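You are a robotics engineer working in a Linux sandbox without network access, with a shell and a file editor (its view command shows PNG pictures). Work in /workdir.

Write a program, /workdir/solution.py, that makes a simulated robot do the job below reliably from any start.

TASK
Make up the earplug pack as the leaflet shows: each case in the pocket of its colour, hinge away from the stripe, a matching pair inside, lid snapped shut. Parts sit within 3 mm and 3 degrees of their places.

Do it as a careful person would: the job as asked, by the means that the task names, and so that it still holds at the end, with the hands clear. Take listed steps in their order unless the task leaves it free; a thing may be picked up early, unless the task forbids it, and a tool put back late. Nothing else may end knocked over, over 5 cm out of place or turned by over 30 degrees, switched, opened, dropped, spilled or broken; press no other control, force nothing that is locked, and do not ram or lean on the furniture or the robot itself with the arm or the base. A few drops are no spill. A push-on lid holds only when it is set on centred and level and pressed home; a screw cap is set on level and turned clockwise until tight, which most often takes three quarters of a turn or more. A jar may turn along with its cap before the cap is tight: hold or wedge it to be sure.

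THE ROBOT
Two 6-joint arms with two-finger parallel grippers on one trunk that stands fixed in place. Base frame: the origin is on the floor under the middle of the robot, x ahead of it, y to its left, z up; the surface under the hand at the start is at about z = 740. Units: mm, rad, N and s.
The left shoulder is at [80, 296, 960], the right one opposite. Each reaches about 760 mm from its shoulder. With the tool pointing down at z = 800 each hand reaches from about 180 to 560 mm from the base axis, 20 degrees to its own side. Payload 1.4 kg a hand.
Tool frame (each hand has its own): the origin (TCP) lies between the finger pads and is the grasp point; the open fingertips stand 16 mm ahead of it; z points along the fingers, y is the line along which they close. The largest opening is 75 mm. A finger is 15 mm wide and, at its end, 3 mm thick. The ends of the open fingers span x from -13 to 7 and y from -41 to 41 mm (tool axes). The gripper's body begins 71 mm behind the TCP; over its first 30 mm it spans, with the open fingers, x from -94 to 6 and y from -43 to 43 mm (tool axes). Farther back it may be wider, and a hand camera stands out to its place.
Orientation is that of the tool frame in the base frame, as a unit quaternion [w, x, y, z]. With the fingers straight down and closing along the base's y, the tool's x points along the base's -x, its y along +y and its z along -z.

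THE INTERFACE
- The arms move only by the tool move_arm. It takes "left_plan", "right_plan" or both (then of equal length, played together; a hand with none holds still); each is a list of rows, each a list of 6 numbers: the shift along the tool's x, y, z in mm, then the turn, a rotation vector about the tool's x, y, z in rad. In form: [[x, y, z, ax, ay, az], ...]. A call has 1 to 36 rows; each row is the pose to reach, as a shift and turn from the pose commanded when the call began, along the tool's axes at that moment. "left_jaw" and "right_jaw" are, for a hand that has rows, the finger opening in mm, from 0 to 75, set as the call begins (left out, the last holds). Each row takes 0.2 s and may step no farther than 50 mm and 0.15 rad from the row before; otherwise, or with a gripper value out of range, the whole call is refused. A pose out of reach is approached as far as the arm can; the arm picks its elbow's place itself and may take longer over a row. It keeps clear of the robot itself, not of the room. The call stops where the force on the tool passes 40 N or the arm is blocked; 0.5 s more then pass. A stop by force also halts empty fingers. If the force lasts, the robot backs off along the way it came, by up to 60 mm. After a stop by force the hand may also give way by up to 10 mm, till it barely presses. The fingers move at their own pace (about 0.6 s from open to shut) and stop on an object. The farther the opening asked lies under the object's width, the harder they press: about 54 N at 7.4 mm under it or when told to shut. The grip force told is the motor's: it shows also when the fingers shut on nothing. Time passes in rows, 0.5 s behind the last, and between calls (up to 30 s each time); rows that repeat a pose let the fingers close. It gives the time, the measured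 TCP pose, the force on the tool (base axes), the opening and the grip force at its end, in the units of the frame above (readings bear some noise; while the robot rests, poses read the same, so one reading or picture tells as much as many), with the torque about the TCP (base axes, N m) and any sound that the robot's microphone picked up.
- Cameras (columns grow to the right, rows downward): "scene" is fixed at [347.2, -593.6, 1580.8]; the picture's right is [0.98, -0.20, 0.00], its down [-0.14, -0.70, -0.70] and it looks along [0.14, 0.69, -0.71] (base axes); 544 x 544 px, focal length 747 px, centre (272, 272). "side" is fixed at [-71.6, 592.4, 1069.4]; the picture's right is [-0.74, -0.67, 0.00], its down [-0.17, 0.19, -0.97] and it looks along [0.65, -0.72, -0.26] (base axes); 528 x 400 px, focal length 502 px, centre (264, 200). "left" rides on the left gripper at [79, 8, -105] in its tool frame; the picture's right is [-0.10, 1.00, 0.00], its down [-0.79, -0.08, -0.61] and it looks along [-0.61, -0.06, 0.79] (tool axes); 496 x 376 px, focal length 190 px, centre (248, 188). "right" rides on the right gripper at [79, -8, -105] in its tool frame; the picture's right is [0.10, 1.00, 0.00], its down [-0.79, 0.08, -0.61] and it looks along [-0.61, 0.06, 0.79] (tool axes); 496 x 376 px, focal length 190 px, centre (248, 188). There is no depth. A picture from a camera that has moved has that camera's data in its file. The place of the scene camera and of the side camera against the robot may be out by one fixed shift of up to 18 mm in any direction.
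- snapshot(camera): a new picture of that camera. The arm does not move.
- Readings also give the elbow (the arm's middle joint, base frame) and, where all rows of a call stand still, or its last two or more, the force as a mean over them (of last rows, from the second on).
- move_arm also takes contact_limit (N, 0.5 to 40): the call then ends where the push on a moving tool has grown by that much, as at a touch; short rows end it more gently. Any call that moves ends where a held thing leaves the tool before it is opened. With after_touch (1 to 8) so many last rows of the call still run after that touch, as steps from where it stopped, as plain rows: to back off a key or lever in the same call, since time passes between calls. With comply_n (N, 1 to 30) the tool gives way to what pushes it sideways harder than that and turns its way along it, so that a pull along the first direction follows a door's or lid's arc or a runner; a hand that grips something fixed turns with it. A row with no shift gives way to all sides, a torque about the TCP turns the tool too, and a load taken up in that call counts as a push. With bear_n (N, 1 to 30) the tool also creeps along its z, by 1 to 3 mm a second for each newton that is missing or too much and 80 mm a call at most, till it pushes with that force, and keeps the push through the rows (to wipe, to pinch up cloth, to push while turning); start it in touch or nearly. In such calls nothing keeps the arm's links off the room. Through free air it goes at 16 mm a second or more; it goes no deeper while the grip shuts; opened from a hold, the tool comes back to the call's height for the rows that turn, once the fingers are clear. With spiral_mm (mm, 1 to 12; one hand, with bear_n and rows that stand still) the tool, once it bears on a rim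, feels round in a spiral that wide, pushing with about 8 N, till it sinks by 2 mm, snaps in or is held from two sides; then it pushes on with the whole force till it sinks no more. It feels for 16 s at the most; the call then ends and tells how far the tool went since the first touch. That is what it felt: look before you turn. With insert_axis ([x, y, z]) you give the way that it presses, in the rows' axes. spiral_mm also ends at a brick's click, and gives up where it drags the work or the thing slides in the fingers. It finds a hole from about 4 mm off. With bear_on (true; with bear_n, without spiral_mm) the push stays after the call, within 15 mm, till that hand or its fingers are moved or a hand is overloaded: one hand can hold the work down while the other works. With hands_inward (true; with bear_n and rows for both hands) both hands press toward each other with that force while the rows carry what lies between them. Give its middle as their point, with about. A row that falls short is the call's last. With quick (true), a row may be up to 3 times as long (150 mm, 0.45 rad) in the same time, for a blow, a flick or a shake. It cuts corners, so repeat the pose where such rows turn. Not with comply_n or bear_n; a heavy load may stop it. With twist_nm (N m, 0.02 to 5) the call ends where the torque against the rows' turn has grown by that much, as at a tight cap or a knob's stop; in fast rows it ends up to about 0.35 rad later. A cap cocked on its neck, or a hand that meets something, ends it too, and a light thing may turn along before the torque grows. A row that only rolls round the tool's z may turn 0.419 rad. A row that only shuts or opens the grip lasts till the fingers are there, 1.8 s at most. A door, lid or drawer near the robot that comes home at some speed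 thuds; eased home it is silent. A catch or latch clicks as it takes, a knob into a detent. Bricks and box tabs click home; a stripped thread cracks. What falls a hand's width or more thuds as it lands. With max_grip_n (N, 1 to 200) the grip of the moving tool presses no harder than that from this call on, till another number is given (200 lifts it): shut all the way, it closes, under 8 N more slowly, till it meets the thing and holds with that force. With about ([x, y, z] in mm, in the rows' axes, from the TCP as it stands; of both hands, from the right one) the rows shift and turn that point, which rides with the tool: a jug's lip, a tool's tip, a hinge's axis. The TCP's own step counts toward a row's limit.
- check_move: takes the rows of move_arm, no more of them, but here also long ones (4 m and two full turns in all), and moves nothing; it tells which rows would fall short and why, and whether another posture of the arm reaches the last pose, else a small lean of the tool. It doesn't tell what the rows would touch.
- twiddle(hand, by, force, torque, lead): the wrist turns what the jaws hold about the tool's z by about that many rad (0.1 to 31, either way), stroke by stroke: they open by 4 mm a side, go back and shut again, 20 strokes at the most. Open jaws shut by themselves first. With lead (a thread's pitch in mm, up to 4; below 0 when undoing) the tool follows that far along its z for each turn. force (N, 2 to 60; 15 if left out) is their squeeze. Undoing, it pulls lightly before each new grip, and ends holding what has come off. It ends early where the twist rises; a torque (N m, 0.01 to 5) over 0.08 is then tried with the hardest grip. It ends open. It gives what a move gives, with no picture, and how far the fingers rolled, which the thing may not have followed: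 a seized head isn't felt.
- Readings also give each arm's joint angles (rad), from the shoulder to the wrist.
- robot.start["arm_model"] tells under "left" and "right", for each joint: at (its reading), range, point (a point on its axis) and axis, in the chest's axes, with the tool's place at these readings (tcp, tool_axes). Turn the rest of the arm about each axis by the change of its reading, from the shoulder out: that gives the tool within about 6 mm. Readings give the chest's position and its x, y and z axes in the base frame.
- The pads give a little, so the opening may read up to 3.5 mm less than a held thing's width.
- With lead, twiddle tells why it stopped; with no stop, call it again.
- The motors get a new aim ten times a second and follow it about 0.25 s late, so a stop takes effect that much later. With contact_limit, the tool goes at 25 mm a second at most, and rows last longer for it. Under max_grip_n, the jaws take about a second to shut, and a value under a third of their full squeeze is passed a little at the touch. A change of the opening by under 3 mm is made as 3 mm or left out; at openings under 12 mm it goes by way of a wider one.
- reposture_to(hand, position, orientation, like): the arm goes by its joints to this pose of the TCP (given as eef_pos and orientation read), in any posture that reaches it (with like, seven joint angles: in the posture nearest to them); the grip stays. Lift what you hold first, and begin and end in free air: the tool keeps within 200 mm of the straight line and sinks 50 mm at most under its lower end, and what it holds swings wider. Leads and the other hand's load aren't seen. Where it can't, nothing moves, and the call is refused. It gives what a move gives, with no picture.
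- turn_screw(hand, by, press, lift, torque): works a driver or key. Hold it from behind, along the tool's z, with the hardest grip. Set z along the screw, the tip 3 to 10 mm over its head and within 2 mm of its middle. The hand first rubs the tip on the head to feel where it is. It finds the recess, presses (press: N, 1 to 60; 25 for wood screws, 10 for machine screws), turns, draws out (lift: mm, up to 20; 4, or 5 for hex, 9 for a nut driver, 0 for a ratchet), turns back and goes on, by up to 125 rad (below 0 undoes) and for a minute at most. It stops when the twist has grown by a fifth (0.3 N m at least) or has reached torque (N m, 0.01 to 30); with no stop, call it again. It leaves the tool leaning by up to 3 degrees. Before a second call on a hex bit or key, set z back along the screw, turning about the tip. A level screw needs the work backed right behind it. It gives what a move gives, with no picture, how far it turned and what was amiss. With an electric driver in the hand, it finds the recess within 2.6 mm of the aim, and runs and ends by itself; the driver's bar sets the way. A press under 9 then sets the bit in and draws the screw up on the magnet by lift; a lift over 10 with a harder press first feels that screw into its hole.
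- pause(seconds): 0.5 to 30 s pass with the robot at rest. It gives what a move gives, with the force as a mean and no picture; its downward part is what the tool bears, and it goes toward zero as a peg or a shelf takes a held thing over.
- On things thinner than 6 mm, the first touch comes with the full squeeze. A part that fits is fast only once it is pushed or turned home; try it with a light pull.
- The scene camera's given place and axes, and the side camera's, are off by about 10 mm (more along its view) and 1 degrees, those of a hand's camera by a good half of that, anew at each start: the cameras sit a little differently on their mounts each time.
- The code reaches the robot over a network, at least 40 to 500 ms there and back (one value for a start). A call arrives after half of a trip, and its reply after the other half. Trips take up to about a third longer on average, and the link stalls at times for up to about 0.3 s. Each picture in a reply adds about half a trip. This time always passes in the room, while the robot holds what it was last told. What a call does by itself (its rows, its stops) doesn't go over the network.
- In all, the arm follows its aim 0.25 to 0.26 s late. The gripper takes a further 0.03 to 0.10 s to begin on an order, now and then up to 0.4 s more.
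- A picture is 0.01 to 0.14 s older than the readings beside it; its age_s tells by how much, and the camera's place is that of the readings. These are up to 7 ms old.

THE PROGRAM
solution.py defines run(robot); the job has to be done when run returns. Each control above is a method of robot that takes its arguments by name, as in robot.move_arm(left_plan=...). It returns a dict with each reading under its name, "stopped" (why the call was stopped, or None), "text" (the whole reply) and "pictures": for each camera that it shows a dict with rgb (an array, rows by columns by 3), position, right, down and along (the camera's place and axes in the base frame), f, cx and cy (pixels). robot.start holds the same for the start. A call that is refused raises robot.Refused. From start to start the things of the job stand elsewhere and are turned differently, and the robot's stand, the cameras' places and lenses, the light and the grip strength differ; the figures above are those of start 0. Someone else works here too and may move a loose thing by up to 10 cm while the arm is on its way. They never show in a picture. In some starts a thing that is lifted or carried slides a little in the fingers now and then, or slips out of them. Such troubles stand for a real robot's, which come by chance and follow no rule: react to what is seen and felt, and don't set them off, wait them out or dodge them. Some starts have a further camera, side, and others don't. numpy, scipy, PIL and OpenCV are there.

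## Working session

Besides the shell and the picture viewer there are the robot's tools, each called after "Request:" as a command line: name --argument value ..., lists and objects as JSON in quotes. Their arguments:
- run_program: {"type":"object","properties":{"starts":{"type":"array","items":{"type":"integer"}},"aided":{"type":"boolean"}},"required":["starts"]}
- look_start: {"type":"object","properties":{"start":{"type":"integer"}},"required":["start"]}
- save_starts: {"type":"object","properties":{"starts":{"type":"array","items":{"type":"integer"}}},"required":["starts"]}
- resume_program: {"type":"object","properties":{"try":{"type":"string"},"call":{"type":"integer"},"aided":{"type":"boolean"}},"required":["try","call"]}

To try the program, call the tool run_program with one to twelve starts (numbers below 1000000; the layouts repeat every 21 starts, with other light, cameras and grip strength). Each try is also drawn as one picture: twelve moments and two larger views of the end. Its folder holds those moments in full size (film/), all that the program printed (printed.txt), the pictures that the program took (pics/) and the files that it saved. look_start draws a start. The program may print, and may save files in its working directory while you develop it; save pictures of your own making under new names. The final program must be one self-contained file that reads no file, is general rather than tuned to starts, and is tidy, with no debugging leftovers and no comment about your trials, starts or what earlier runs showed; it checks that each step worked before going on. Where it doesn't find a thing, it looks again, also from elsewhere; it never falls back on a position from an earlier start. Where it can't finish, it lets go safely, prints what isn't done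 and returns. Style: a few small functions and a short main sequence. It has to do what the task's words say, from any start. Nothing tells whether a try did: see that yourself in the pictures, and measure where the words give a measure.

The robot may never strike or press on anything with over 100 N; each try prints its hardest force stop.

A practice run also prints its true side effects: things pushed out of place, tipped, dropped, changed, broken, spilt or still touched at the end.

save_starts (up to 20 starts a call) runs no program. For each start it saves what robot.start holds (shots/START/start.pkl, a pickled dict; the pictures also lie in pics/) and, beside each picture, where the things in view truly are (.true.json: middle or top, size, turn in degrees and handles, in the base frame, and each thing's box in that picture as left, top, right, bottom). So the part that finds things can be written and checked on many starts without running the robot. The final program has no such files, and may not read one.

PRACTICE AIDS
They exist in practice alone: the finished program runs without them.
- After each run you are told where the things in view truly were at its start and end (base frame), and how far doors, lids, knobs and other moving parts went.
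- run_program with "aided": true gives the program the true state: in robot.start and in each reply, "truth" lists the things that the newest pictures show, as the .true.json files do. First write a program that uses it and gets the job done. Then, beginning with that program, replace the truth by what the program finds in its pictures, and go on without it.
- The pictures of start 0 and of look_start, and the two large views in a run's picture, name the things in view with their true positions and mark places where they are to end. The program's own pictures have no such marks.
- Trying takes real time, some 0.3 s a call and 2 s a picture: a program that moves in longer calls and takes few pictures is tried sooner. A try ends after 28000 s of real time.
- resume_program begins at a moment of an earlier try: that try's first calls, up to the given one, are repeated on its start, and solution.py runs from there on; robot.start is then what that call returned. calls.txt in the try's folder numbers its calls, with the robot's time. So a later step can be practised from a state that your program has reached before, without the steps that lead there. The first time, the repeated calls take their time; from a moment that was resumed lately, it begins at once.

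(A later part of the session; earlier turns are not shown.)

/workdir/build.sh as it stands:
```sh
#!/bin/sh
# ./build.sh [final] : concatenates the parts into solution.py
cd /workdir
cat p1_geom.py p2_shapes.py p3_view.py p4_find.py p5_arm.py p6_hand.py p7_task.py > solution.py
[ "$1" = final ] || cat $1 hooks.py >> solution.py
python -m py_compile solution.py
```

```bash
cd /workdir && cat p7_task.py; cat hooks.py
```

```text
# ---------------------------------------------------------------- the job

PLUG_SLOT = 7.2  # from the middle of a case to each of its plugs
NOSE_DOWN = np.radians(12)  # a plug goes in tip first, so that it hardly falls when it is let go
LOOKOUTS = [(x, y) for x in (-35, -130) for y in (210, 70, -70, -210)]
RESTING_PLACES = [(-55, 0), (-38, 90), (-38, -90), (-38, 170), (-38, -170)]


def park(arm):
    if not arm.parked:
        rise(arm)
        arm.go(inverse(arm.board) @ pose((340, 330 * arm.sign, 930), hand_axes(np.radians(10))), pace=25)
        arm.parked = True


def overview(arm, y=130, **options):
    arm.go(inverse(arm.board) @ pose((470, y * arm.sign, 890), hand_axes(np.radians(12))), **options)


def take_turn(arms, arm):
    """Clears the other arm away, and makes sure that this one knows where the board is."""
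    for other in arms:
        if other is not arm:
            park(other)
    for y in (130, 210, 50):
        if not arm.sees_board:
            rise(arm)
            overview(arm, y, opening=45)
            with suppress(Trouble):
                arm.find_mount()
                arm.find_board()
    if not arm.sees_board:
        raise Trouble("the board isn't to be seen")
    return arm


def nearest_arm(arms, place):
    return max(arms, key=lambda arm: arm.sign * apply(arm.board, place)[1])


def view_from(arms, place):
    """Looks with the fingertips at a place: by the arm that is out if it can, as steeply as it can."""
    nearest = nearest_arm(arms, place)
    for arm, lean in product(sorted(arms, key=lambda arm: (arm.parked, arm is not nearest)), (12, 20, 28, 35)):
        target = pose(place, hand_axes(np.radians(lean)))
        if arm.reaches(target):
            travel(take_turn(arms, arm), target, place[2], opening=14)
            return arm.look()
    raise Trouble("no arm can look from there")


def survey(arms, arm):
    """Has an arm look over its half of the board."""
    travel(take_turn(arms, arm), pose((-35, 140 * arm.sign, 0), hand_axes(np.radians(16))), 110)
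    view = arm.look()
    arm.scene.pocket_ys.update(stripes_in(view))
    for thing in arm.scene.things:
        if thing.lost:
            sight(view, thing, arm.scene)


def search(arms, thing):
    """Looks for a lost thing from one place after another, beginning near where it last was."""
    for x, y in sorted(LOOKOUTS, key=lambda place: np.hypot(*(thing.pose[:2, 3] - place))):
        if sight(view_from(arms, (x, y, 100)), thing, arms[0].scene):
            return
    raise Trouble(f"the {thing} isn't to be seen")


def find_pocket(arms, colour):
    for y in POCKET_YS:
        if colour not in arms[0].scene.pocket_ys:
            arms[0].scene.pocket_ys.update(stripes_in(view_from(arms, (-10, y, 70))))
    if colour not in arms[0].scene.pocket_ys:
        raise Trouble(f"the {colour} stripe isn't to be seen")


def resting_place(scene, thing):
    """A free place on the board where a thing can be set down and gripped anew."""
    def room(place):
        return min([45] + [np.hypot(*(apply(other.pose, other.corners())[:, :2] - place).T).min() for other in scene.known(but=thing)])

    x, y = max(RESTING_PLACES, key=room)
    return flat_pose(x, y, rest_height(thing.kind, x, y))


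def plan(arms, thing, goal):
    """An arm and a grip for a thing, and a stop on the way if they can't bring it right to its goal."""
    stops = [resting_place(arms[0].scene, thing) @ flat_pose(0, 0, 0, yaw) for yaw in np.radians([0, 90, -90])]
    arms = sorted(arms, key=lambda arm: arm is not nearest_arm(arms, (thing.pose[:3, 3] + goal[:3, 3]) / 2))
    for stop, flip, elbow, lean, arm in product([None] + stops, (0, np.pi), (0.85, 0.62), (28, 33, 38, 43, 15, 5), arms):
        grip = pose(HANDLING[thing.kind].point, hand_axes(np.radians(lean), flip))
        places = (goal if stop is None else stop, thing.pose)
        if all(arm.reaches(at_height(place @ grip, z), elbow) for place in places for z in (5, TRAVEL)):
            return arm, grip, stop
    raise Trouble(f"no arm reaches the {thing}")


def carry(arm, thing, grip, goal, stop):
    """Picks a thing and puts it at its goal or at a stop. If that fails, it is set down on the board."""
    held = pick(arm, thing, grip)
    try:
        if stop is None:
            put(arm, thing, held, goal)
        else:
            set_down(arm, thing, held, stop)
    except Trouble:
        thing.pose, thing.lost = arm.tips @ held, True
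        if holds(arm, thing):
            set_down(arm, thing, held, resting_place(arm.scene, thing))
        raise


def bring(arms, thing, goal):
    """Brings a thing to goal(), by way of stops on the board where one grip can't do it."""
    for _ in range(4):
        if thing.lost:
            search(arms, thing)
        arm, grip, stop = plan(arms, thing, goal())
        carry(take_turn(arms, arm), thing, grip, goal, stop)
        if stop is None:
            return
    raise Trouble(f"the {thing} can't be turned to fit")


def inspect(arms, case):
    """Looks from two sides whether a case sits in its pocket, and whether its lid is shut."""
    scene = arms[0].scene
    views = [view_from(arms, (10, scene.pocket_ys[case.colour] + aside, 55)) for aside in (45, -45)]
    pocket = scene.pocket(case.colour)
    fits = [fit_thing(views, replace(case, pose=pocket, lid=lid), [2, 2, 2, 0.05, 0.05, 0.05, 0.02]) for lid in (0, LID_OPEN)]
    seen, share = max(fits, key=lambda fitted: fitted[1])
    shut = seen.lid < 1
    limits = [3.5, 2.5, 3.5, 0.08, 0.11, 0.042 if shut else 0.07]
    case.placed = share > 0.6 and np.all(np.abs(difference(seen.pose, pocket)) < limits)
    case.pose, case.lid, case.lost = pocket, 0.0 if shut and case.placed else case.lid, not case.placed


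def count_plugs(arms, colour):
    """Looks into a case, and notes the plugs that lie in it."""
    scene = arms[0].scene
    ys = plugs_in(view_from(arms, (50, scene.pocket_ys[colour], 55)), scene.pocket(colour))
    for number, plug in enumerate(scene.plugs[colour]):
        plug.lost, plug.placed = (plug.lost or plug.placed) and number >= len(ys), number < len(ys)
        if plug.placed:
            plug.pose = scene.pocket(colour) @ pose((0, ys[number], CASE_FLOOR + PLUG_RADIUS))


def free_slot(scene, colour):
    """The pose in which the next plug goes into a case: on the side that the first one leaves free."""
    pocket, first = scene.pocket(colour), scene.plugs[colour][0]
    taken = (inverse(pocket) @ first.pose)[1, 3] if first.placed else -PLUG_SLOT
    y = -np.copysign(np.clip(2 * PLUG_SLOT - abs(taken), PLUG_SLOT, 9), taken)
    return pocket @ pose((0.5, y, CASE_FLOOR + PLUG_RADIUS + 2.6), turn([0, NOSE_DOWN, 0]))


def seat_case(arms, colour):
    scene = arms[0].scene
    case = scene.cases[colour]
    if not case.placed:
        find_pocket(arms, colour)
        bring(arms, case, lambda: scene.pocket(colour))
        inspect(arms, case)
        if case.placed and case.lid and scene.plugs[colour][0].placed:
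            count_plugs(arms, colour)
    if not case.placed:
        raise Trouble(f"the {case} doesn't sit in its pocket")


def fill_case(arms, colour):
    scene = arms[0].scene
    seat_case(arms, colour)
    for plug in scene.plugs[colour]:
        if plug.lost:
            count_plugs(arms, colour)
        if not plug.placed:
            bring(arms, plug, lambda: free_slot(scene, colour))
            plug.lost = True
            count_plugs(arms, colour)
        if not plug.placed:
            raise Trouble(f"a {plug} isn't in its case")


def shut_case(arms, colour):
    case = arms[0].scene.cases[colour]
    fill_case(arms, colour)
    if case.lid:
        case.pose = arms[0].scene.pocket(colour)
        try:
            shut_lid(take_turn(arms, nearest_arm(arms, case.pose[:3, 3])), case)
        finally:
            inspect(arms, case)
    if case.lid or not case.placed:
        raise Trouble(f"the {case} isn't shut in its pocket")


def confirm_case(arms, colour):
    inspect(arms, arms[0].scene.cases[colour])
    shut_case(arms, colour)


def attempt(step, arms, subject, tries=6):
    """Repeats a step until it has worked. Gives what was last amiss if it never does."""
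    for _ in range(tries):
        try:
            return step(arms, subject)
        except (Trouble, arms[0].robot.Refused) as trouble:
            amiss = str(trouble)
    return amiss


def run(robot):
    scene = Scene()
    arms = [Arm(robot, "left", scene), Arm(robot, "right", scene)]
    for arm in arms:
        attempt(survey, arms, arm)
    amiss = {}
    for step, colour in product((seat_case, fill_case, shut_case, confirm_case), COLOURS):
        amiss[colour] = attempt(step, arms, colour, 2 if amiss.get(colour) else 6)
    for arm in arms:
        attempt(lambda _, subject: park(subject), arms, arm)
    for colour in COLOURS:
        print(f"The {colour} case is not done: {amiss[colour]}." if amiss[colour] else f"The {colour} case is done.")


# ---------------------------------------------------------------- development hooks
import pickle, time, traceback, os
np.set_printoptions(precision=1, suppress=True, linewidth=220)
_LOG, _F, _T = [], open("log.txt", "w"), {"n": 0, "truth": None, "calls": 0}
def note(*a): print(*a, file=_F, flush=True)
def _ps(T):
    return f"({T[0,3]:.1f},{T[1,3]:.1f},{T[2,3]:.1f}|r{np.degrees(np.arcsin(T[2,1])):.1f} p{np.degrees(np.arctan2(-T[2,0],abs(T[2,2]))):.1f} y{np.degrees(yaw_of(T)):.1f})"
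def _d(e): return f"{e[:3]}{np.degrees(e[3:])}"
_play = Arm.play
def play(self, commands, opening=None, **o):
    q0, t0 = self.joints, self.tips
    try: _play(self, commands, opening, **o)
    finally:
        r = self.reading
        _LOG.append(dict(side=self.side, q0=q0, q=self.joints, cmd=np.array(commands), tips=self.tips, n=_T["calls"], f=r[self.side + "_force"], m=r[self.side + "_wrist_torque"], w=self.opening, text=r["text"][-300:]))
        extra = {k: v for k, v in r.items() if not k.startswith(("left", "right", "chest")) and k not in ("text", "pictures", "clock", "truth", "arm_model") and v}
        note(f" {_T['calls']:3d} {self.side[0]} {len(commands)}r {_ps(self.tips)} dq{((commands[-1]-q0)*1e3).round().astype(int)} miss{((commands[-1]-self.joints)*1e3).round().astype(int)} w{self.opening:.1f} F{np.array(r[self.side+'_force']).round().astype(int)}", extra or "")
Arm.play = play
class _Robot:
    def __init__(s, r): s.r, s.start, s.Refused = r, r.start, r.Refused
    def __getattr__(s, name):
        def call(**k):
            out = getattr(s.r, name)(**k); _T["calls"] += 1
            if name == "snapshot": _T["truth"] = out.get("truth")
            if name == "pause": note(f" {_T['calls']:3d} pause", out.get("heard") or "")
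            return out
        return call
_snap = Arm.snapshot
def snapshot(self):
    v = _snap(self); v.n = _T["calls"]; _T["creep"] = np.linalg.norm(apply(v.camera, self.tool_from_camera) - self.reading[self.side + "_eef_pos"]); return v
Arm.snapshot = snapshot
_fc = fit_camera
def fit_camera(view, tray, root, doubt):
    out = _fc(view, tray, root, doubt); _T["cam"] = f"sh {out[1]:.2f} chi {np.linalg.norm(out[0][:6]):.1f} tray{tray[:2,3]}"; return out
_look = Arm.look
def look(self, *a, **k):
    before = self.tips
    try: v = _look(self, *a, **k)
    except Trouble: note("     look failed", _T.get("cam")); raise
    note(f" {_T['calls']:3d} look {_ps(self.tips)} jump{(self.tips-before)[:3,3]} {_T['cam']} c{_T['creep']:.1f}")
    _LOG.append(dict(look=_T["calls"], side=self.side, camera=v.camera, mount=self.mount, w=self.opening, q=self.joints, tips=self.tips, truth=_T["truth"], clutter=[(t.kind, t.colour, t.pose, t.lid) for t in self.scene.known()], tray=self.scene.tray))
    return v
Arm.look = look
_ft = fit_thing
def _true(t):
    T = [u for u in (_T["truth"] or {}) if isinstance(u, dict) and u["name"].endswith(t.kind)] if not isinstance(_T["truth"], dict) else []
    B = [u for u in (_T["truth"] or []) if u["name"] == "earplug board"]
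    if B: _T["board"] = np.array(B[0]["centre"])
    if not T or "board" not in _T: return ""
    u = min(T, key=lambda u: np.linalg.norm(u["centre"] - _T["board"] - t.pose[:3, 3]))
    return f"TRUE {u['centre'] - _T['board'] - [0, 0, 5.2 * (t.kind == 'case')]} t{u['tilt']} y{u['yaw'] + 90:.0f}"
def fit_thing(views, thing, spread, search=0):
    t, share = _ft(views, thing, spread, search); view = views[-1]
    if not _T.get("quiet"):
        note(f"       {t} {_ps(t.pose)} d{(t.pose-thing.pose)[:3,3]} lid {np.degrees(t.lid):.0f} sh {share:.2f} ov {overlap(view, t):.2f}", _true(t))
        _LOG.append(dict(fit=getattr(view, "n", 0), camera=view.camera, thing=(t.kind, t.colour, t.pose, t.lid), was=thing.pose))
    return t, share
_st = spot_things
def spot_things(*a):
    _T["quiet"] = True; out = _st(*a); _T["quiet"] = False
    for t, m in out: note(f"       spot {t} {_ps(t.pose)} {m:.2f}")
    return out
def _trace(name):
    f = globals().get(name)
    def g(*a, **k):
        note(name.upper(), *[getattr(x, "side", None) or (_ps(x) if isinstance(x, np.ndarray) and x.shape == (4, 4) else str(x)) for x in a if isinstance(x, (Arm, Thing, str, np.ndarray))])
        try: return f(*a, **k)
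        except Trouble as e:
            if not hasattr(e, "told"): note("TROUBLE in", name, e); e.told = 1
            raise
    g.nm = name
    if f: globals()[name] = g
for _n in "pick put set_down search shut_lid inspect survey seat_case fill_case shut_case confirm_case".split(): _trace(_n)
def tr(arm, case, tag):
    T = _T["truth"]
    if not T or "board" not in _T: return
    b = _T["board"]
    lid = [u for u in T if u["name"] == case.colour + " case lid"]
    cs = [u for u in T if u["name"] == "tinted case"]
    c = min(cs, key=lambda u: np.linalg.norm(u["centre"] - b - case.pose[:3, 3]))
    t = ([u for u in T if u["name"] == "pack tray"] + [dict(centre=b, yaw=-90)])[0]
    ps = [u for u in T if u["name"] == "silicone plug" and np.abs(np.subtract(u["centre"], c["centre"])).max() < 25]
    f = (inverse(case.pose) @ arm.tips)[:3, 3]
    note("  TR", tag, case.colour, "f", f, "lid", lid[0]["now"] if lid else None, "case", c["centre"] - b, c["yaw"] + 90, c["tilt"], "tray", (t["centre"] - b)[:2], t["yaw"] + 90, *[f"P{np.subtract(u['centre'], c['centre'])}{u['yaw'] + 90:.0f},{u['tilt']}" for u in ps])
    return lid[0]["now"] if lid else None, c["tilt"], c["centre"][2] - b[2]
def checkpoint(arms):
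    state = [{k: v for k, v in vars(a).items() if k not in ("robot", "scene", "chain")} for a in arms]
    sc = arms[0].scene
    pickle.dump((state, [vars(a.chain) for a in arms], [vars(t) for t in sc.things], sc.pocket_ys, sc.tray), open(f"state{_T['calls']}.pkl", "wb"))
    note("CHECKPOINT", _T["calls"])
def restore(robot, path):
    state, chains, things, ys, tray = pickle.load(open(path, "rb"))
    scene = Scene(); scene.pocket_ys, scene.tray = ys, tray; arms = []
    for t, v in zip(scene.things, things): vars(t).update(v)
    for s, c in zip(state, chains):
        a = Arm.__new__(Arm); vars(a).update(s); a.robot, a.scene, a.chain = robot, scene, Chain.__new__(Chain); vars(a.chain).update(c); arms.append(a)
    return arms
_fm = fit_mount
def fit_mount(*a):
    out = _fm(*a); note("  mount share", round(out[1], 2), _d(difference(out[0], a[0]))); return out
_pi = plugs_in
def plugs_in(*a):
    out = _pi(*a); note("  PLUGS", np.array(out)); return out
_at = attempt
def attempt(step, arms, subject, *a):
    out = _at(step, arms, subject, *a)
    if isinstance(subject, str):
        tr(arms[0], arms[0].scene.cases[subject], getattr(step, "nm", "")); checkpoint(arms)
    return out
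_run = run
def run(robot):
    try: _run(_Robot(robot))
    except Exception: note(traceback.format_exc()); print(traceback.format_exc()[-300:])
    finally: pickle.dump(_LOG, open("log.pkl", "wb"))
```

```bash
cd /workdir && ./build.sh && cat sm.py && cat tt.py && cat pic.py && cat la.py && cat pl.py && ls runs | tail -30 && df -h /workdir | tail -1
```

```text
"""short summary of runs: python sm.py 017"""
import sys,glob,re
for f in sorted(glob.glob(f'/workdir/runs/{sys.argv[1]}*/log.txt')):
    t=open(f).read().split('\n');n=0;o=[]
    for l in t:
        m=re.match(r' *(\d+) ',l)
        if m: n=m.group(1)
        if l.startswith('TROUBLE in'): o.append(f'{n}:{l[11:][:110]}')
        if 'Error' in l or 'Refused' in l: o.append(l[:100])
    print(f.split('/')[-2],n,'calls');[print('    ',x) for x in o]
"""truth near a board point at given looks: python tt.py RUN x y n1 n2 (range)"""
from show import *
run=sys.argv[1];x,y,a,b=map(float,sys.argv[2:6]);R=float(sys.argv[6]) if len(sys.argv)>6 else 26
B=None;last=None
for d in load(run):
    for u in d.get('truth') or []:
        if u['name']=='earplug board' and B is None: B=np.array(u['centre'])
    if 'look' in d and a<=d['look']<=b:
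        o=[]
        for u in d['truth']:
            p=np.subtract(u.get('pivot',u['centre']),B)
            if np.abs(p[:2]-[x,y]).max()<R and u['name']!='earplug board': o.append(f"{u['name'].split()[-1]}({p[0]:.0f},{p[1]:.0f},{p[2]:.0f}|"+(f"{u['now']:.0f})" if 'now' in u else f"{u['yaw']+90:.0f},t{u['tilt']})"))
        o=' '.join(sorted(o))
        if o!=last: print(d['look'],d['tips'][:3,3].round(0),f"w{d['w']:.0f}",o)
        last=o
from dev import *
def rawpic(run,n):
    k=[int(l.split()[0]) for l in open(f'runs/{run}/calls.txt') if 'snapshot' in l];fs=sorted((f for f in glob.glob(f'runs/{run}/pics/*.png') if '/000_' not in f),key=lambda f:int(f.split('/')[-1].split('_')[0]));return fs[k.index(n)]
if __name__=='__main__':
    ims=[gam(cv2.imread(rawpic(a.split(':')[0],int(a.split(':')[1]))),.7) for a in sys.argv[1:]]
    cv2.imwrite('v/a.png',grid(ims,2))
import re,sys,glob,collections
c=collections.Counter()
for f in sorted(glob.glob(f"runs/{sys.argv[1]}_start*/log.txt")):
    for l in open(f):
        m=re.search(r"TR swept p(\S+) (\S+) (\S+) f .* lid (\S+) case",l)
        if m:
            ok=float(m[4])<60; c[m[1],ok]+=1
            if not ok: print(f,l[:100])
print(sorted(c.items()))
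"""time course of plugs inside the cases: python pl.py 021_start8"""
from show import *
def course(run):
    L=load(run);B=None;last={};out={}
    for d in L:
        if 'look' not in d: continue
        T=d['truth'] or []
        for u in T:
            if u['name']=='earplug board': B=np.array(u['centre'])
        for c in [u for u in T if u['name']=='tinted case']:
            cb=np.array(c['centre'])-B
            if abs(cb[0]-35)>4 or abs(cb[1])>90: continue
            k=int(round((cb[1]+82.5)/55))
            lid=[u['now'] for u in T if u['name'].endswith('lid') and abs(u['pivot'][1]-c['centre'][1])<10]
            ps=sorted(((*np.subtract(u['centre'],c['centre'])[1::-1].astype(int),int(u['yaw']+90),u['tilt']) for u in T if u['name']=='silicone plug' and np.abs(np.subtract(u['centre'],c['centre'])[:2]).max()<15 and u['centre'][2]-c['centre'][2]<4.5),reverse=True)
            s=' '.join(f'y{p[0]} x{p[1]} {p[2]}°'+(f' r{p[3]}' if p[3] else '')+';' for p in ps)+(f' L{lid[0]:.0f}' if lid and lid[0]<100 else '')
            key=(tuple(p[2] for p in ps),bool(lid and lid[0]<100))
            if len(ps)>=len(last.get(k,((),))[0]) and ps and key!=last.get(k): out.setdefault(k,[]).append(f"{d['look']}: {s}");last[k]=key
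    return out
if __name__=='__main__':
    for k,v in course(sys.argv[1]).items(): print(k,' | '.join(v))
016_start0
016_start1
016_start4
016_start6
016_start7
016_start8
017_start0
017_start4
017_start7
017_start8
018_start7
019_start7
020_start7
021_start0
021_start1
021_start3
021_start4
021_start7
021_start8
022_start10
022_start11
022_start12
022_start13
022_start14
022_start15
022_start16
022_start17
022_start19
022_start9
023_start9
/dev/vda        252G  2.8G   79G   4% /
```

Request:
run_program --starts '[20]' --aided false

```text
start 20: the program ran to its end; ended at 768 s after 460 calls; force stops 0; side effects: none; picture: runs/024_start20/film.png
truly, at the start (base frame, mm): tinted case middle [535.0, 195.0, 756.0], turned -90.0 degrees; silicone plug middle [438.0, -78.0, 766.0], turned -90.0 degrees; silicone plug middle [438.0, 186.0, 766.0], turned -90.0 degrees; tinted case middle [535.0, -205.0, 756.0], turned -90.0 degrees; silicone plug middle [438.0, 90.0, 766.0], turned -90.0 degrees; silicone plug middle [438.0, -174.0, 766.0], turned -90.0 degrees; tinted case middle [535.0, 265.0, 756.0], turned -90.0 degrees; silicone plug middle [438.0, 138.0, 766.0], turned -90.0 degrees; silicone plug middle [438.0, -30.0, 766.0], turned -90.0 degrees; tinted case middle [535.0, -135.0, 756.0], turned -90.0 degrees; silicone plug middle [438.0, -126.0, 766.0], turned -90.0 degrees; silicone plug middle [438.0, 234.0, 766.0], turned -90.0 degrees; red case lid middle [571.0, 195.0, 767.0], turned to 146.3 degrees (shut 0.0, open 170.0); green case lid middle [571.0, 265.0, 767.0], turned to 146.3 degrees (shut 0.0, open 170.0); earplug board middle [510.0, 30.0, 751.0], turned -90.0 degrees; blue case lid middle [571.0, -135.0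, 767.0], turned to 146.3 degrees (shut 0.0, open 170.0)
truly, at the end (base frame, mm): tinted case middle [546.0, 112.0, 760.0], turned -90.0 degrees; silicone plug middle [545.0, 105.0, 763.0], turned -88.0 degrees; silicone plug middle [544.0, 121.0, 763.0], turned -90.0 degrees; tinted case middle [484.0, -219.0, 756.0], turned -76.0 degrees; silicone plug middle [438.0, 90.0, 766.0], turned -90.0 degrees; silicone plug middle [438.0, -174.0, 766.0], turned -90.0 degrees; tinted case middle [545.0, 4.0, 760.0], turned -90.0 degrees; silicone plug middle [544.0, 11.0, 763.0], turned -91.0 degrees; silicone plug middle [542.0, -2.0, 763.0], turned -91.0 degrees; tinted case middle [545.0, -51.0, 760.0], turned -90.0 degrees; silicone plug middle [543.0, -59.0, 763.0], turned -86.0 degrees; silicone plug middle [542.0, -42.0, 763.0], turned -84.0 degrees; yellow case lid middle [519.0, -211.0, 767.0], turned to 147.5 degrees (shut 0.0, open 170.0); red case lid middle [546.0, 112.0, 770.0], turned to -0.0 degrees (shut 0.0, open 170.0); yellow pyjama top middle [480.0, -616.0, 768.0], its own corners (two of the hem, then the upper outer ends) [[417.0, -598.0, 742.0], [446.0, -685.0, 742.0], [476.0, -712.0, 741.0], [436.0, -534.0, 741.0]], the middle of its top edge [580.0, -637.0, 742.0], 20% lying open; blue case lid middle [545.0, -51.0, 770.0], turned to -0.0 degrees (shut 0.0, open 170.0)
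truly, parts that move: red case lid turns from 0 (shut) to 170 (open) degrees: 146.3 at the start, -0 to 147.2 on the way, -0 at the end; green case lid turns from 0 (shut) to 170 (open) degrees: 146.3 at the start, -0 to 147.1 on the way, -0 at the end; blue case lid turns from 0 (shut) to 170 (open) degrees: 146.3 at the start, -0 to 147.5 on the way, -0 at the end; yellow case lid turns from 0 (shut) to 170 (open) degrees: 146.3 at the start, 146.3 to 147.5 on the way, 147.5 at the end
The red case is done.
The yellow case is not done: the right camera doesn't find the board.
The green case is done.
The blue case is done.
```

```bash
cd /workdir && python sm.py 024 && grep -n "TROUBLE\|^[A-Z_]* \|failed" runs/024_start20/log.txt | cut -c1-160 | head -80
```

```text
024_start20 460 calls
     40:pick the right camera doesn't find the board
     50:pick the right camera doesn't find the board
     60:pick the right camera doesn't find the board
     70:pick the right camera doesn't find the board
     80:pick the right camera doesn't find the board
     90:pick the right camera doesn't find the board
     216:pick the right hand doesn't get to its place
     219:pick the yellow case has moved
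     279:pick the blue plug isn't where it was
     351:pick the right camera doesn't find the board
     358:pick the right camera doesn't find the board
     418:pick the right camera doesn't find the board
     445:pick the right camera doesn't find the board
1:SURVEY left
2:   1 r 13r (338.5,-331.0,926.8|r-0.2 p9.2 y-0.1) dq[-653 -222  318 -265   -4 -640] miss[ 0 -9 -3  0 -6  0] w75.0 F[ 1  0 -2] 
3:   2 l 12r (471.0,129.8,889.6|r-0.0 p12.2 y-0.1) dq[ 148  346 -314 -226   82  148] miss[ 0 -1  0  4  0  2] w45.0 F[ 4 -2  2] 
4:   4 l 3r (471.3,130.7,889.6|r-0.0 p12.2 y0.0) dq[0 0 0 0 0 0] miss[2 0 0 0 0 0] w75.0 F[0 0 1] 
5:  mount share 0.98 [-1.4  6.8 -0.3][-0.4 -0.  -0.1]
6:   6 look (-39.6,103.2,136.1|r0.3 p10.5 y2.0) jump[14.5  0.2 -2.5] sh 0.92 chi 0.9 tray[0. 0.] c0.8
7:   7 l 7r (-35.4,139.9,107.8|r0.1 p15.7 y0.2) dq[ -71 -116  299 -284    1 -110] miss[ 0 -6  2 -1 -1 -4] w75.0 F[ 0  0 -1] 
8:   8 look (-34.4,138.5,108.1|r-0.2 p15.7 y0.1) jump[ 1.  -1.4  0.3] sh 0.88 chi 1.2 tray[ 0. -0.] c0.4
9:       spot red case (24.9,165.0,-0.0|r-0.0 p0.0 y-0.0) 0.92
10:       spot green case (25.0,235.7,0.0|r0.0 p-0.0 y-1.2) 0.76
11:       spot red plug (-72.0,156.1,14.5|r0.0 p0.0 y-1.4) 0.87
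12:       spot yellow plug (-71.9,59.8,14.5|r-0.0 p-0.0 y5.8) 0.78
13:       spot green plug (-72.0,108.0,14.5|r-0.0 p-0.0 y2.0) 0.74
14:       spot blue plug (-72.0,204.0,14.5|r0.0 p0.0 y-1.1) 0.77
15:SURVEY right
16:   9 l 14r (-198.5,295.0,180.1|r0.1 p10.1 y2.9) dq[-414 -632  519  202  -88 -353] miss[ 0 13 -8 -3 -1  2] w75.0 F[-3 -1 -1] 
17:  10 r 17r (469.8,-132.0,890.2|r0.1 p11.8 y-0.1) dq[ 485  618 -709   57   90  475] miss[ 5  2 -2 -2  3  2] w45.0 F[-1  1  2] 
18:  12 r 3r (470.5,-132.6,891.0|r0.1 p12.0 y-0.2) dq[0 0 0 0 0 0] miss[2 2 0 1 0 0] w75.0 F[2 1 1] 
19:  mount share 0.98 [ 2.7 -0.5 -0.4][ 0.4  0.3 -0.4]
20:  14 look (-40.2,-162.5,140.1|r-1.0 p12.9 y-1.1) jump[-0.7  5.1  0. ] sh 0.92 chi 0.6 tray[ 0.1 -0. ] c0.4
21:  15 r 6r (-36.2,-141.3,107.9|r-0.1 p15.5 y-0.2) dq[  44    9  108 -171   11   22] miss[ 2 -5  1 -5  1 -2] w75.0 F[4 2 1] 
22:  16 look (-36.5,-140.9,108.1|r-0.1 p15.5 y-0.1) jump[-0.3  0.4  0.2] sh 0.91 chi 0.6 tray[-0.1 -0.1] c0.3
23:       spot yellow case (24.6,-235.3,-0.0|r0.0 p-0.0 y0.5) 0.88
24:       spot blue case (24.8,-164.5,-0.0|r-0.0 p-0.0 y-1.1) 0.79
25:       spot red plug (-72.5,-108.1,14.5|r-0.0 p-0.0 y-0.6) 0.82
26:       spot yellow plug (-73.4,-204.1,14.5|r-0.0 p0.0 y1.9) 0.78
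27:       spot green plug (-72.1,-59.9,14.5|r0.0 p0.0 y-3.7) 0.68
28:       spot blue plug (-72.4,-155.9,14.5|r-0.0 p-0.0 y-1.4) 0.80
29:SEAT_CASE red
30:  17 r 15r (-171.7,-364.5,180.6|r-0.2 p10.2 y-0.0) dq[-548 -615  576  115 -133 -534] miss[-3 11 -5 -2 -4 -3] w75.0 F[0 0 1] 
31:PICK left red case (-3.0,0.0,5.9|r0.0 p28.0 y-0.0)
32:  18 l 19r (20.0,165.9,40.6|r-0.1 p27.4 y-0.1) dq[ 347  734 -348 -688  117  269] miss[ 3 -2  0 -7  5  1] w47.0 F[0 0 0] 
33:  19 look (21.0,167.3,41.2|r-0.4 p27.4 y0.0) jump[1.  1.4 0.6] sh 0.96 chi 2.1 tray[-0.1 -0.1] c1.1
34:       red case (25.3,164.9,-0.0|r-0.0 p-0.0 y-0.2) d[ 0.4 -0.  -0. ] lid 147 sh 0.92 ov 0.93 
35:  20 l 9r (21.5,165.3,5.3|r0.1 p27.6 y-0.1) dq[   9   72   34 -114   10    0] miss[ 0 -5  4 -6 -2 -1] w47.0 F[5 0 1] 
36:  21 look (21.6,165.5,5.4|r0.2 p27.6 y-0.1) jump[0.1 0.2 0.1] sh 0.95 chi 1.2 tray[-0.1 -0.2] c1.4
37:       red case (25.2,165.3,-0.0|r-0.0 p-0.0 y-0.8) d[-0.   0.4 -0. ] lid 147 sh 0.84 ov 0.92 
38:  22 l 6r (21.6,165.5,5.4|r0.2 p27.6 y-0.1) dq[0 0 0 0 0 0] miss[0 0 0 0 0 0] w34.2 F[0 0 0] 
39:PUT left red case (-0.7,0.0,6.5|r0.0 p-27.6 y-0.0)
40:  23 l 8r (22.1,166.0,43.0|r0.3 p27.6 y-0.0) dq[ -1 -76 -35 111   0  -1] miss[ 1  1  2 -2  0  0] w34.2 F[0 0 0] 
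41:  24 l 9r (33.6,79.6,42.4|r-0.2 p28.3 y-0.1) dq[ 166  130 -230  105   69  151] miss[-3 -1  5 -7 -2 -2] w34.2 F[ 1 -1  0] 
42:  25 look (33.4,78.4,42.9|r-0.2 p28.4 y-0.4) jump[-0.2 -1.1  0.4] sh 0.96 chi 1.2 tray[-0.1 -0.3] c1.2
43:       red case (37.1,78.3,37.8|r-0.2 p-0.7 y-0.6) d[-0.  -0.1  0.3] lid 147 sh 0.89 ov 0.87 
44:  26 l 8r (33.8,81.1,18.8|r-0.4 p28.7 y0.2) dq[ -5  40  34 -77   0   5] miss[ 0  5 -9  7  0  0] w34.2 F[ 0 -1  1] 
45:  27 look (33.8,81.5,18.3|r-0.4 p28.6 y0.2) jump[ 0.   0.4 -0.6] sh 0.94 chi 0.6 tray[-0.1 -0.2] c1.1
46:       red case (37.5,81.3,13.2|r-0.4 p-0.9 y0.2) d[-0.  -0.1  0.2] lid 147 sh 0.87 ov 0.83 
47:  28 l 8r (30.4,83.1,8.9|r0.0 p27.6 y0.2) dq[ 0 24  0  0  0  0] miss[0 5 0 0 0 0] w34.2 F[-3  1  0] 
48:  29 look (30.6,82.9,9.4|r0.0 p27.7 y0.2) jump[ 0.3 -0.2  0.5] sh 0.89 chi 0.5 tray[-0.1 -0.1] c1.3
49:       red case (34.3,82.9,4.2|r0.0 p-0.0 y-0.1) d[-0.  -0.   0.2] lid 147 sh 0.88 ov 0.77 
50:  30 l 3r (30.6,82.9,9.4|r0.0 p27.7 y0.2) dq[0 0 0 0 0 0] miss[0 0 0 0 0 0] w44.2 F[0 0 1] 
51:  31 l 7r (33.2,81.8,16.3|r-0.3 p28.4 y0.2) dq[  0 -16   0   0   0   0] miss[ 0 -2  0  0  0  1] w44.2 F[0 0 0] 
52:  32 l 7r (34.6,80.8,42.2|r-0.4 p28.6 y0.2) dq[ -1 -46 -28  74   0  -1] miss[-1 -3  5  2  0 -1] w44.2 F[ 4 -1  0] 
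53:INSPECT red case
54:  33 l 10r (10.4,125.9,55.6|r-0.1 p12.3 y-0.1) dq[-111   94 -271  442 -128  -80] miss[-3  2 -2  4 -1 -1] w14.2 F[ 4 -1  1] 
55:  34 look (9.9,126.2,54.7|r-0.1 p12.1 y-0.1) jump[-0.5  0.4 -0.9] sh 0.95 chi 0.8 tray[-0.1 -0.1] c0.6
56:  35 l 9r (9.1,37.7,56.1|r0.2 p12.1 y-0.2) dq[ 164  197 -376  193   32  163] miss[-1  7 -8  1 -3  2] w14.2 F[-6  3  0] 
57:  36 look (9.7,37.3,57.2|r0.1 p12.2 y-0.2) jump[ 0.5 -0.5  1. ] sh 0.96 chi 0.9 tray[-0.1 -0.1] c0.6
58:       red case (35.5,83.1,0.7|r0.2 p1.9 y0.2) d[ 0.5  0.7 -2.8] lid -0 sh 0.57 ov 0.62 
59:       red case (32.9,82.5,5.5|r0.7 p1.9 y0.7) d[-2.   0.1  2. ] lid 146 sh 0.86 ov 0.81 
60:CHECKPOINT 36
61:SEAT_CASE yellow
62:  37 l 19r (-195.3,296.0,181.8|r-0.0 p10.5 y3.2) dq[ -566 -1142  1223   -61  -102  -500] miss[ 4  8  3 -3  1  0] w14.2 F[-1  1  0] 
63:PICK right yellow case (-3.0,0.0,5.9|r0.0 p38.0 y-0.0)
64:  38 r 18r (22.2,-235.2,43.1|r0.1 p38.1 y0.6) dq[  347   522     6 -1004   148   293] miss[ 1  2  2 -2  3  1] w47.0 F[2 0 0] 
65:  39 look (21.9,-235.0,43.4|r0.5 p38.0 y0.8) jump[-0.2  0.2  0.2] sh 0.92 chi 1.3 tray[-0.  -0.1] c0.9
66:       yellow case (21.1,-237.0,-0.0|r0.0 p-0.0 y5.9) d[-3.5 -1.7 -0. ] lid 147 sh 0.18 ov 0.56 
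67:  40 r 9r (17.9,-238.6,5.0|r0.1 p37.8 y5.7) dq[ -15   77   55 -140  -56  -88] miss[ 3 -5  1  1  2 -1] w47.0 F[0 0 1] 
68:     look failed sh 0.59 chi 1.3 tray[-0.  -0.1]
69:TROUBLE in pick the right camera doesn't find the board
70:SEAT_CASE yellow
71:  42 r 8r (18.3,-238.4,42.1|r0.1 p38.0 y5.8) dq[  0 -95 -25 119   0   0] miss[ 0  0 -2  4  0  2] w47.0 F[1 2 0] 
72:  43 r 14r (-40.4,-165.9,141.0|r-0.1 p12.2 y-0.1) dq[ 162  110 -728 1082    6  276] miss[ 1  7 -4  0 -3 -1] w44.0 F[-1  0  0] 
73:  45 r 3r (-40.7,-166.4,141.0|r-0.2 p12.1 y-0.1) dq[0 0 0 0 0 0] miss[ 0  0  0 -2 -2  0] w75.0 F[-1  0  0] 
74:  mount share 0.98 [-0.2 -0.1 -0.1][ 0.   0.1 -0.1]
75:  47 look (-40.1,-166.6,141.5|r-0.2 p12.5 y-0.3) jump[2.  1.1 3.7] sh 0.94 chi 0.3 tray[-0.  -0.1] c0.5
76:PICK right yellow case (-3.0,0.0,5.9|r0.0 p43.0 y-0.0)
77:  48 r 15r (17.5,-237.7,41.5|r-0.1 p42.6 y5.9) dq[ -155  -131   830 -1245    -4  -283] miss[  0  -2   5 -11   0   1] w47.0 F[0 1 0] 
78:  49 look (16.8,-235.9,40.5|r-0.0 p42.5 y6.3) jump[-0.7  1.8 -1. ] sh 0.92 chi 1.8 tray[-0.2 -0.2] c0.8
79:       yellow case (23.0,-236.9,-0.0|r0.0 p-0.0 y5.2) d[2.  0.1 0. ] lid 147 sh 0.30 ov 0.57 
80:  50 r 9r (18.7,-237.3,5.7|r-0.0 p42.9 y5.1) dq[   0  100   14 -123   14   14] miss[-1 -1 -5  3 -2 -2] w47.0 F[-3  0 -1] 
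```

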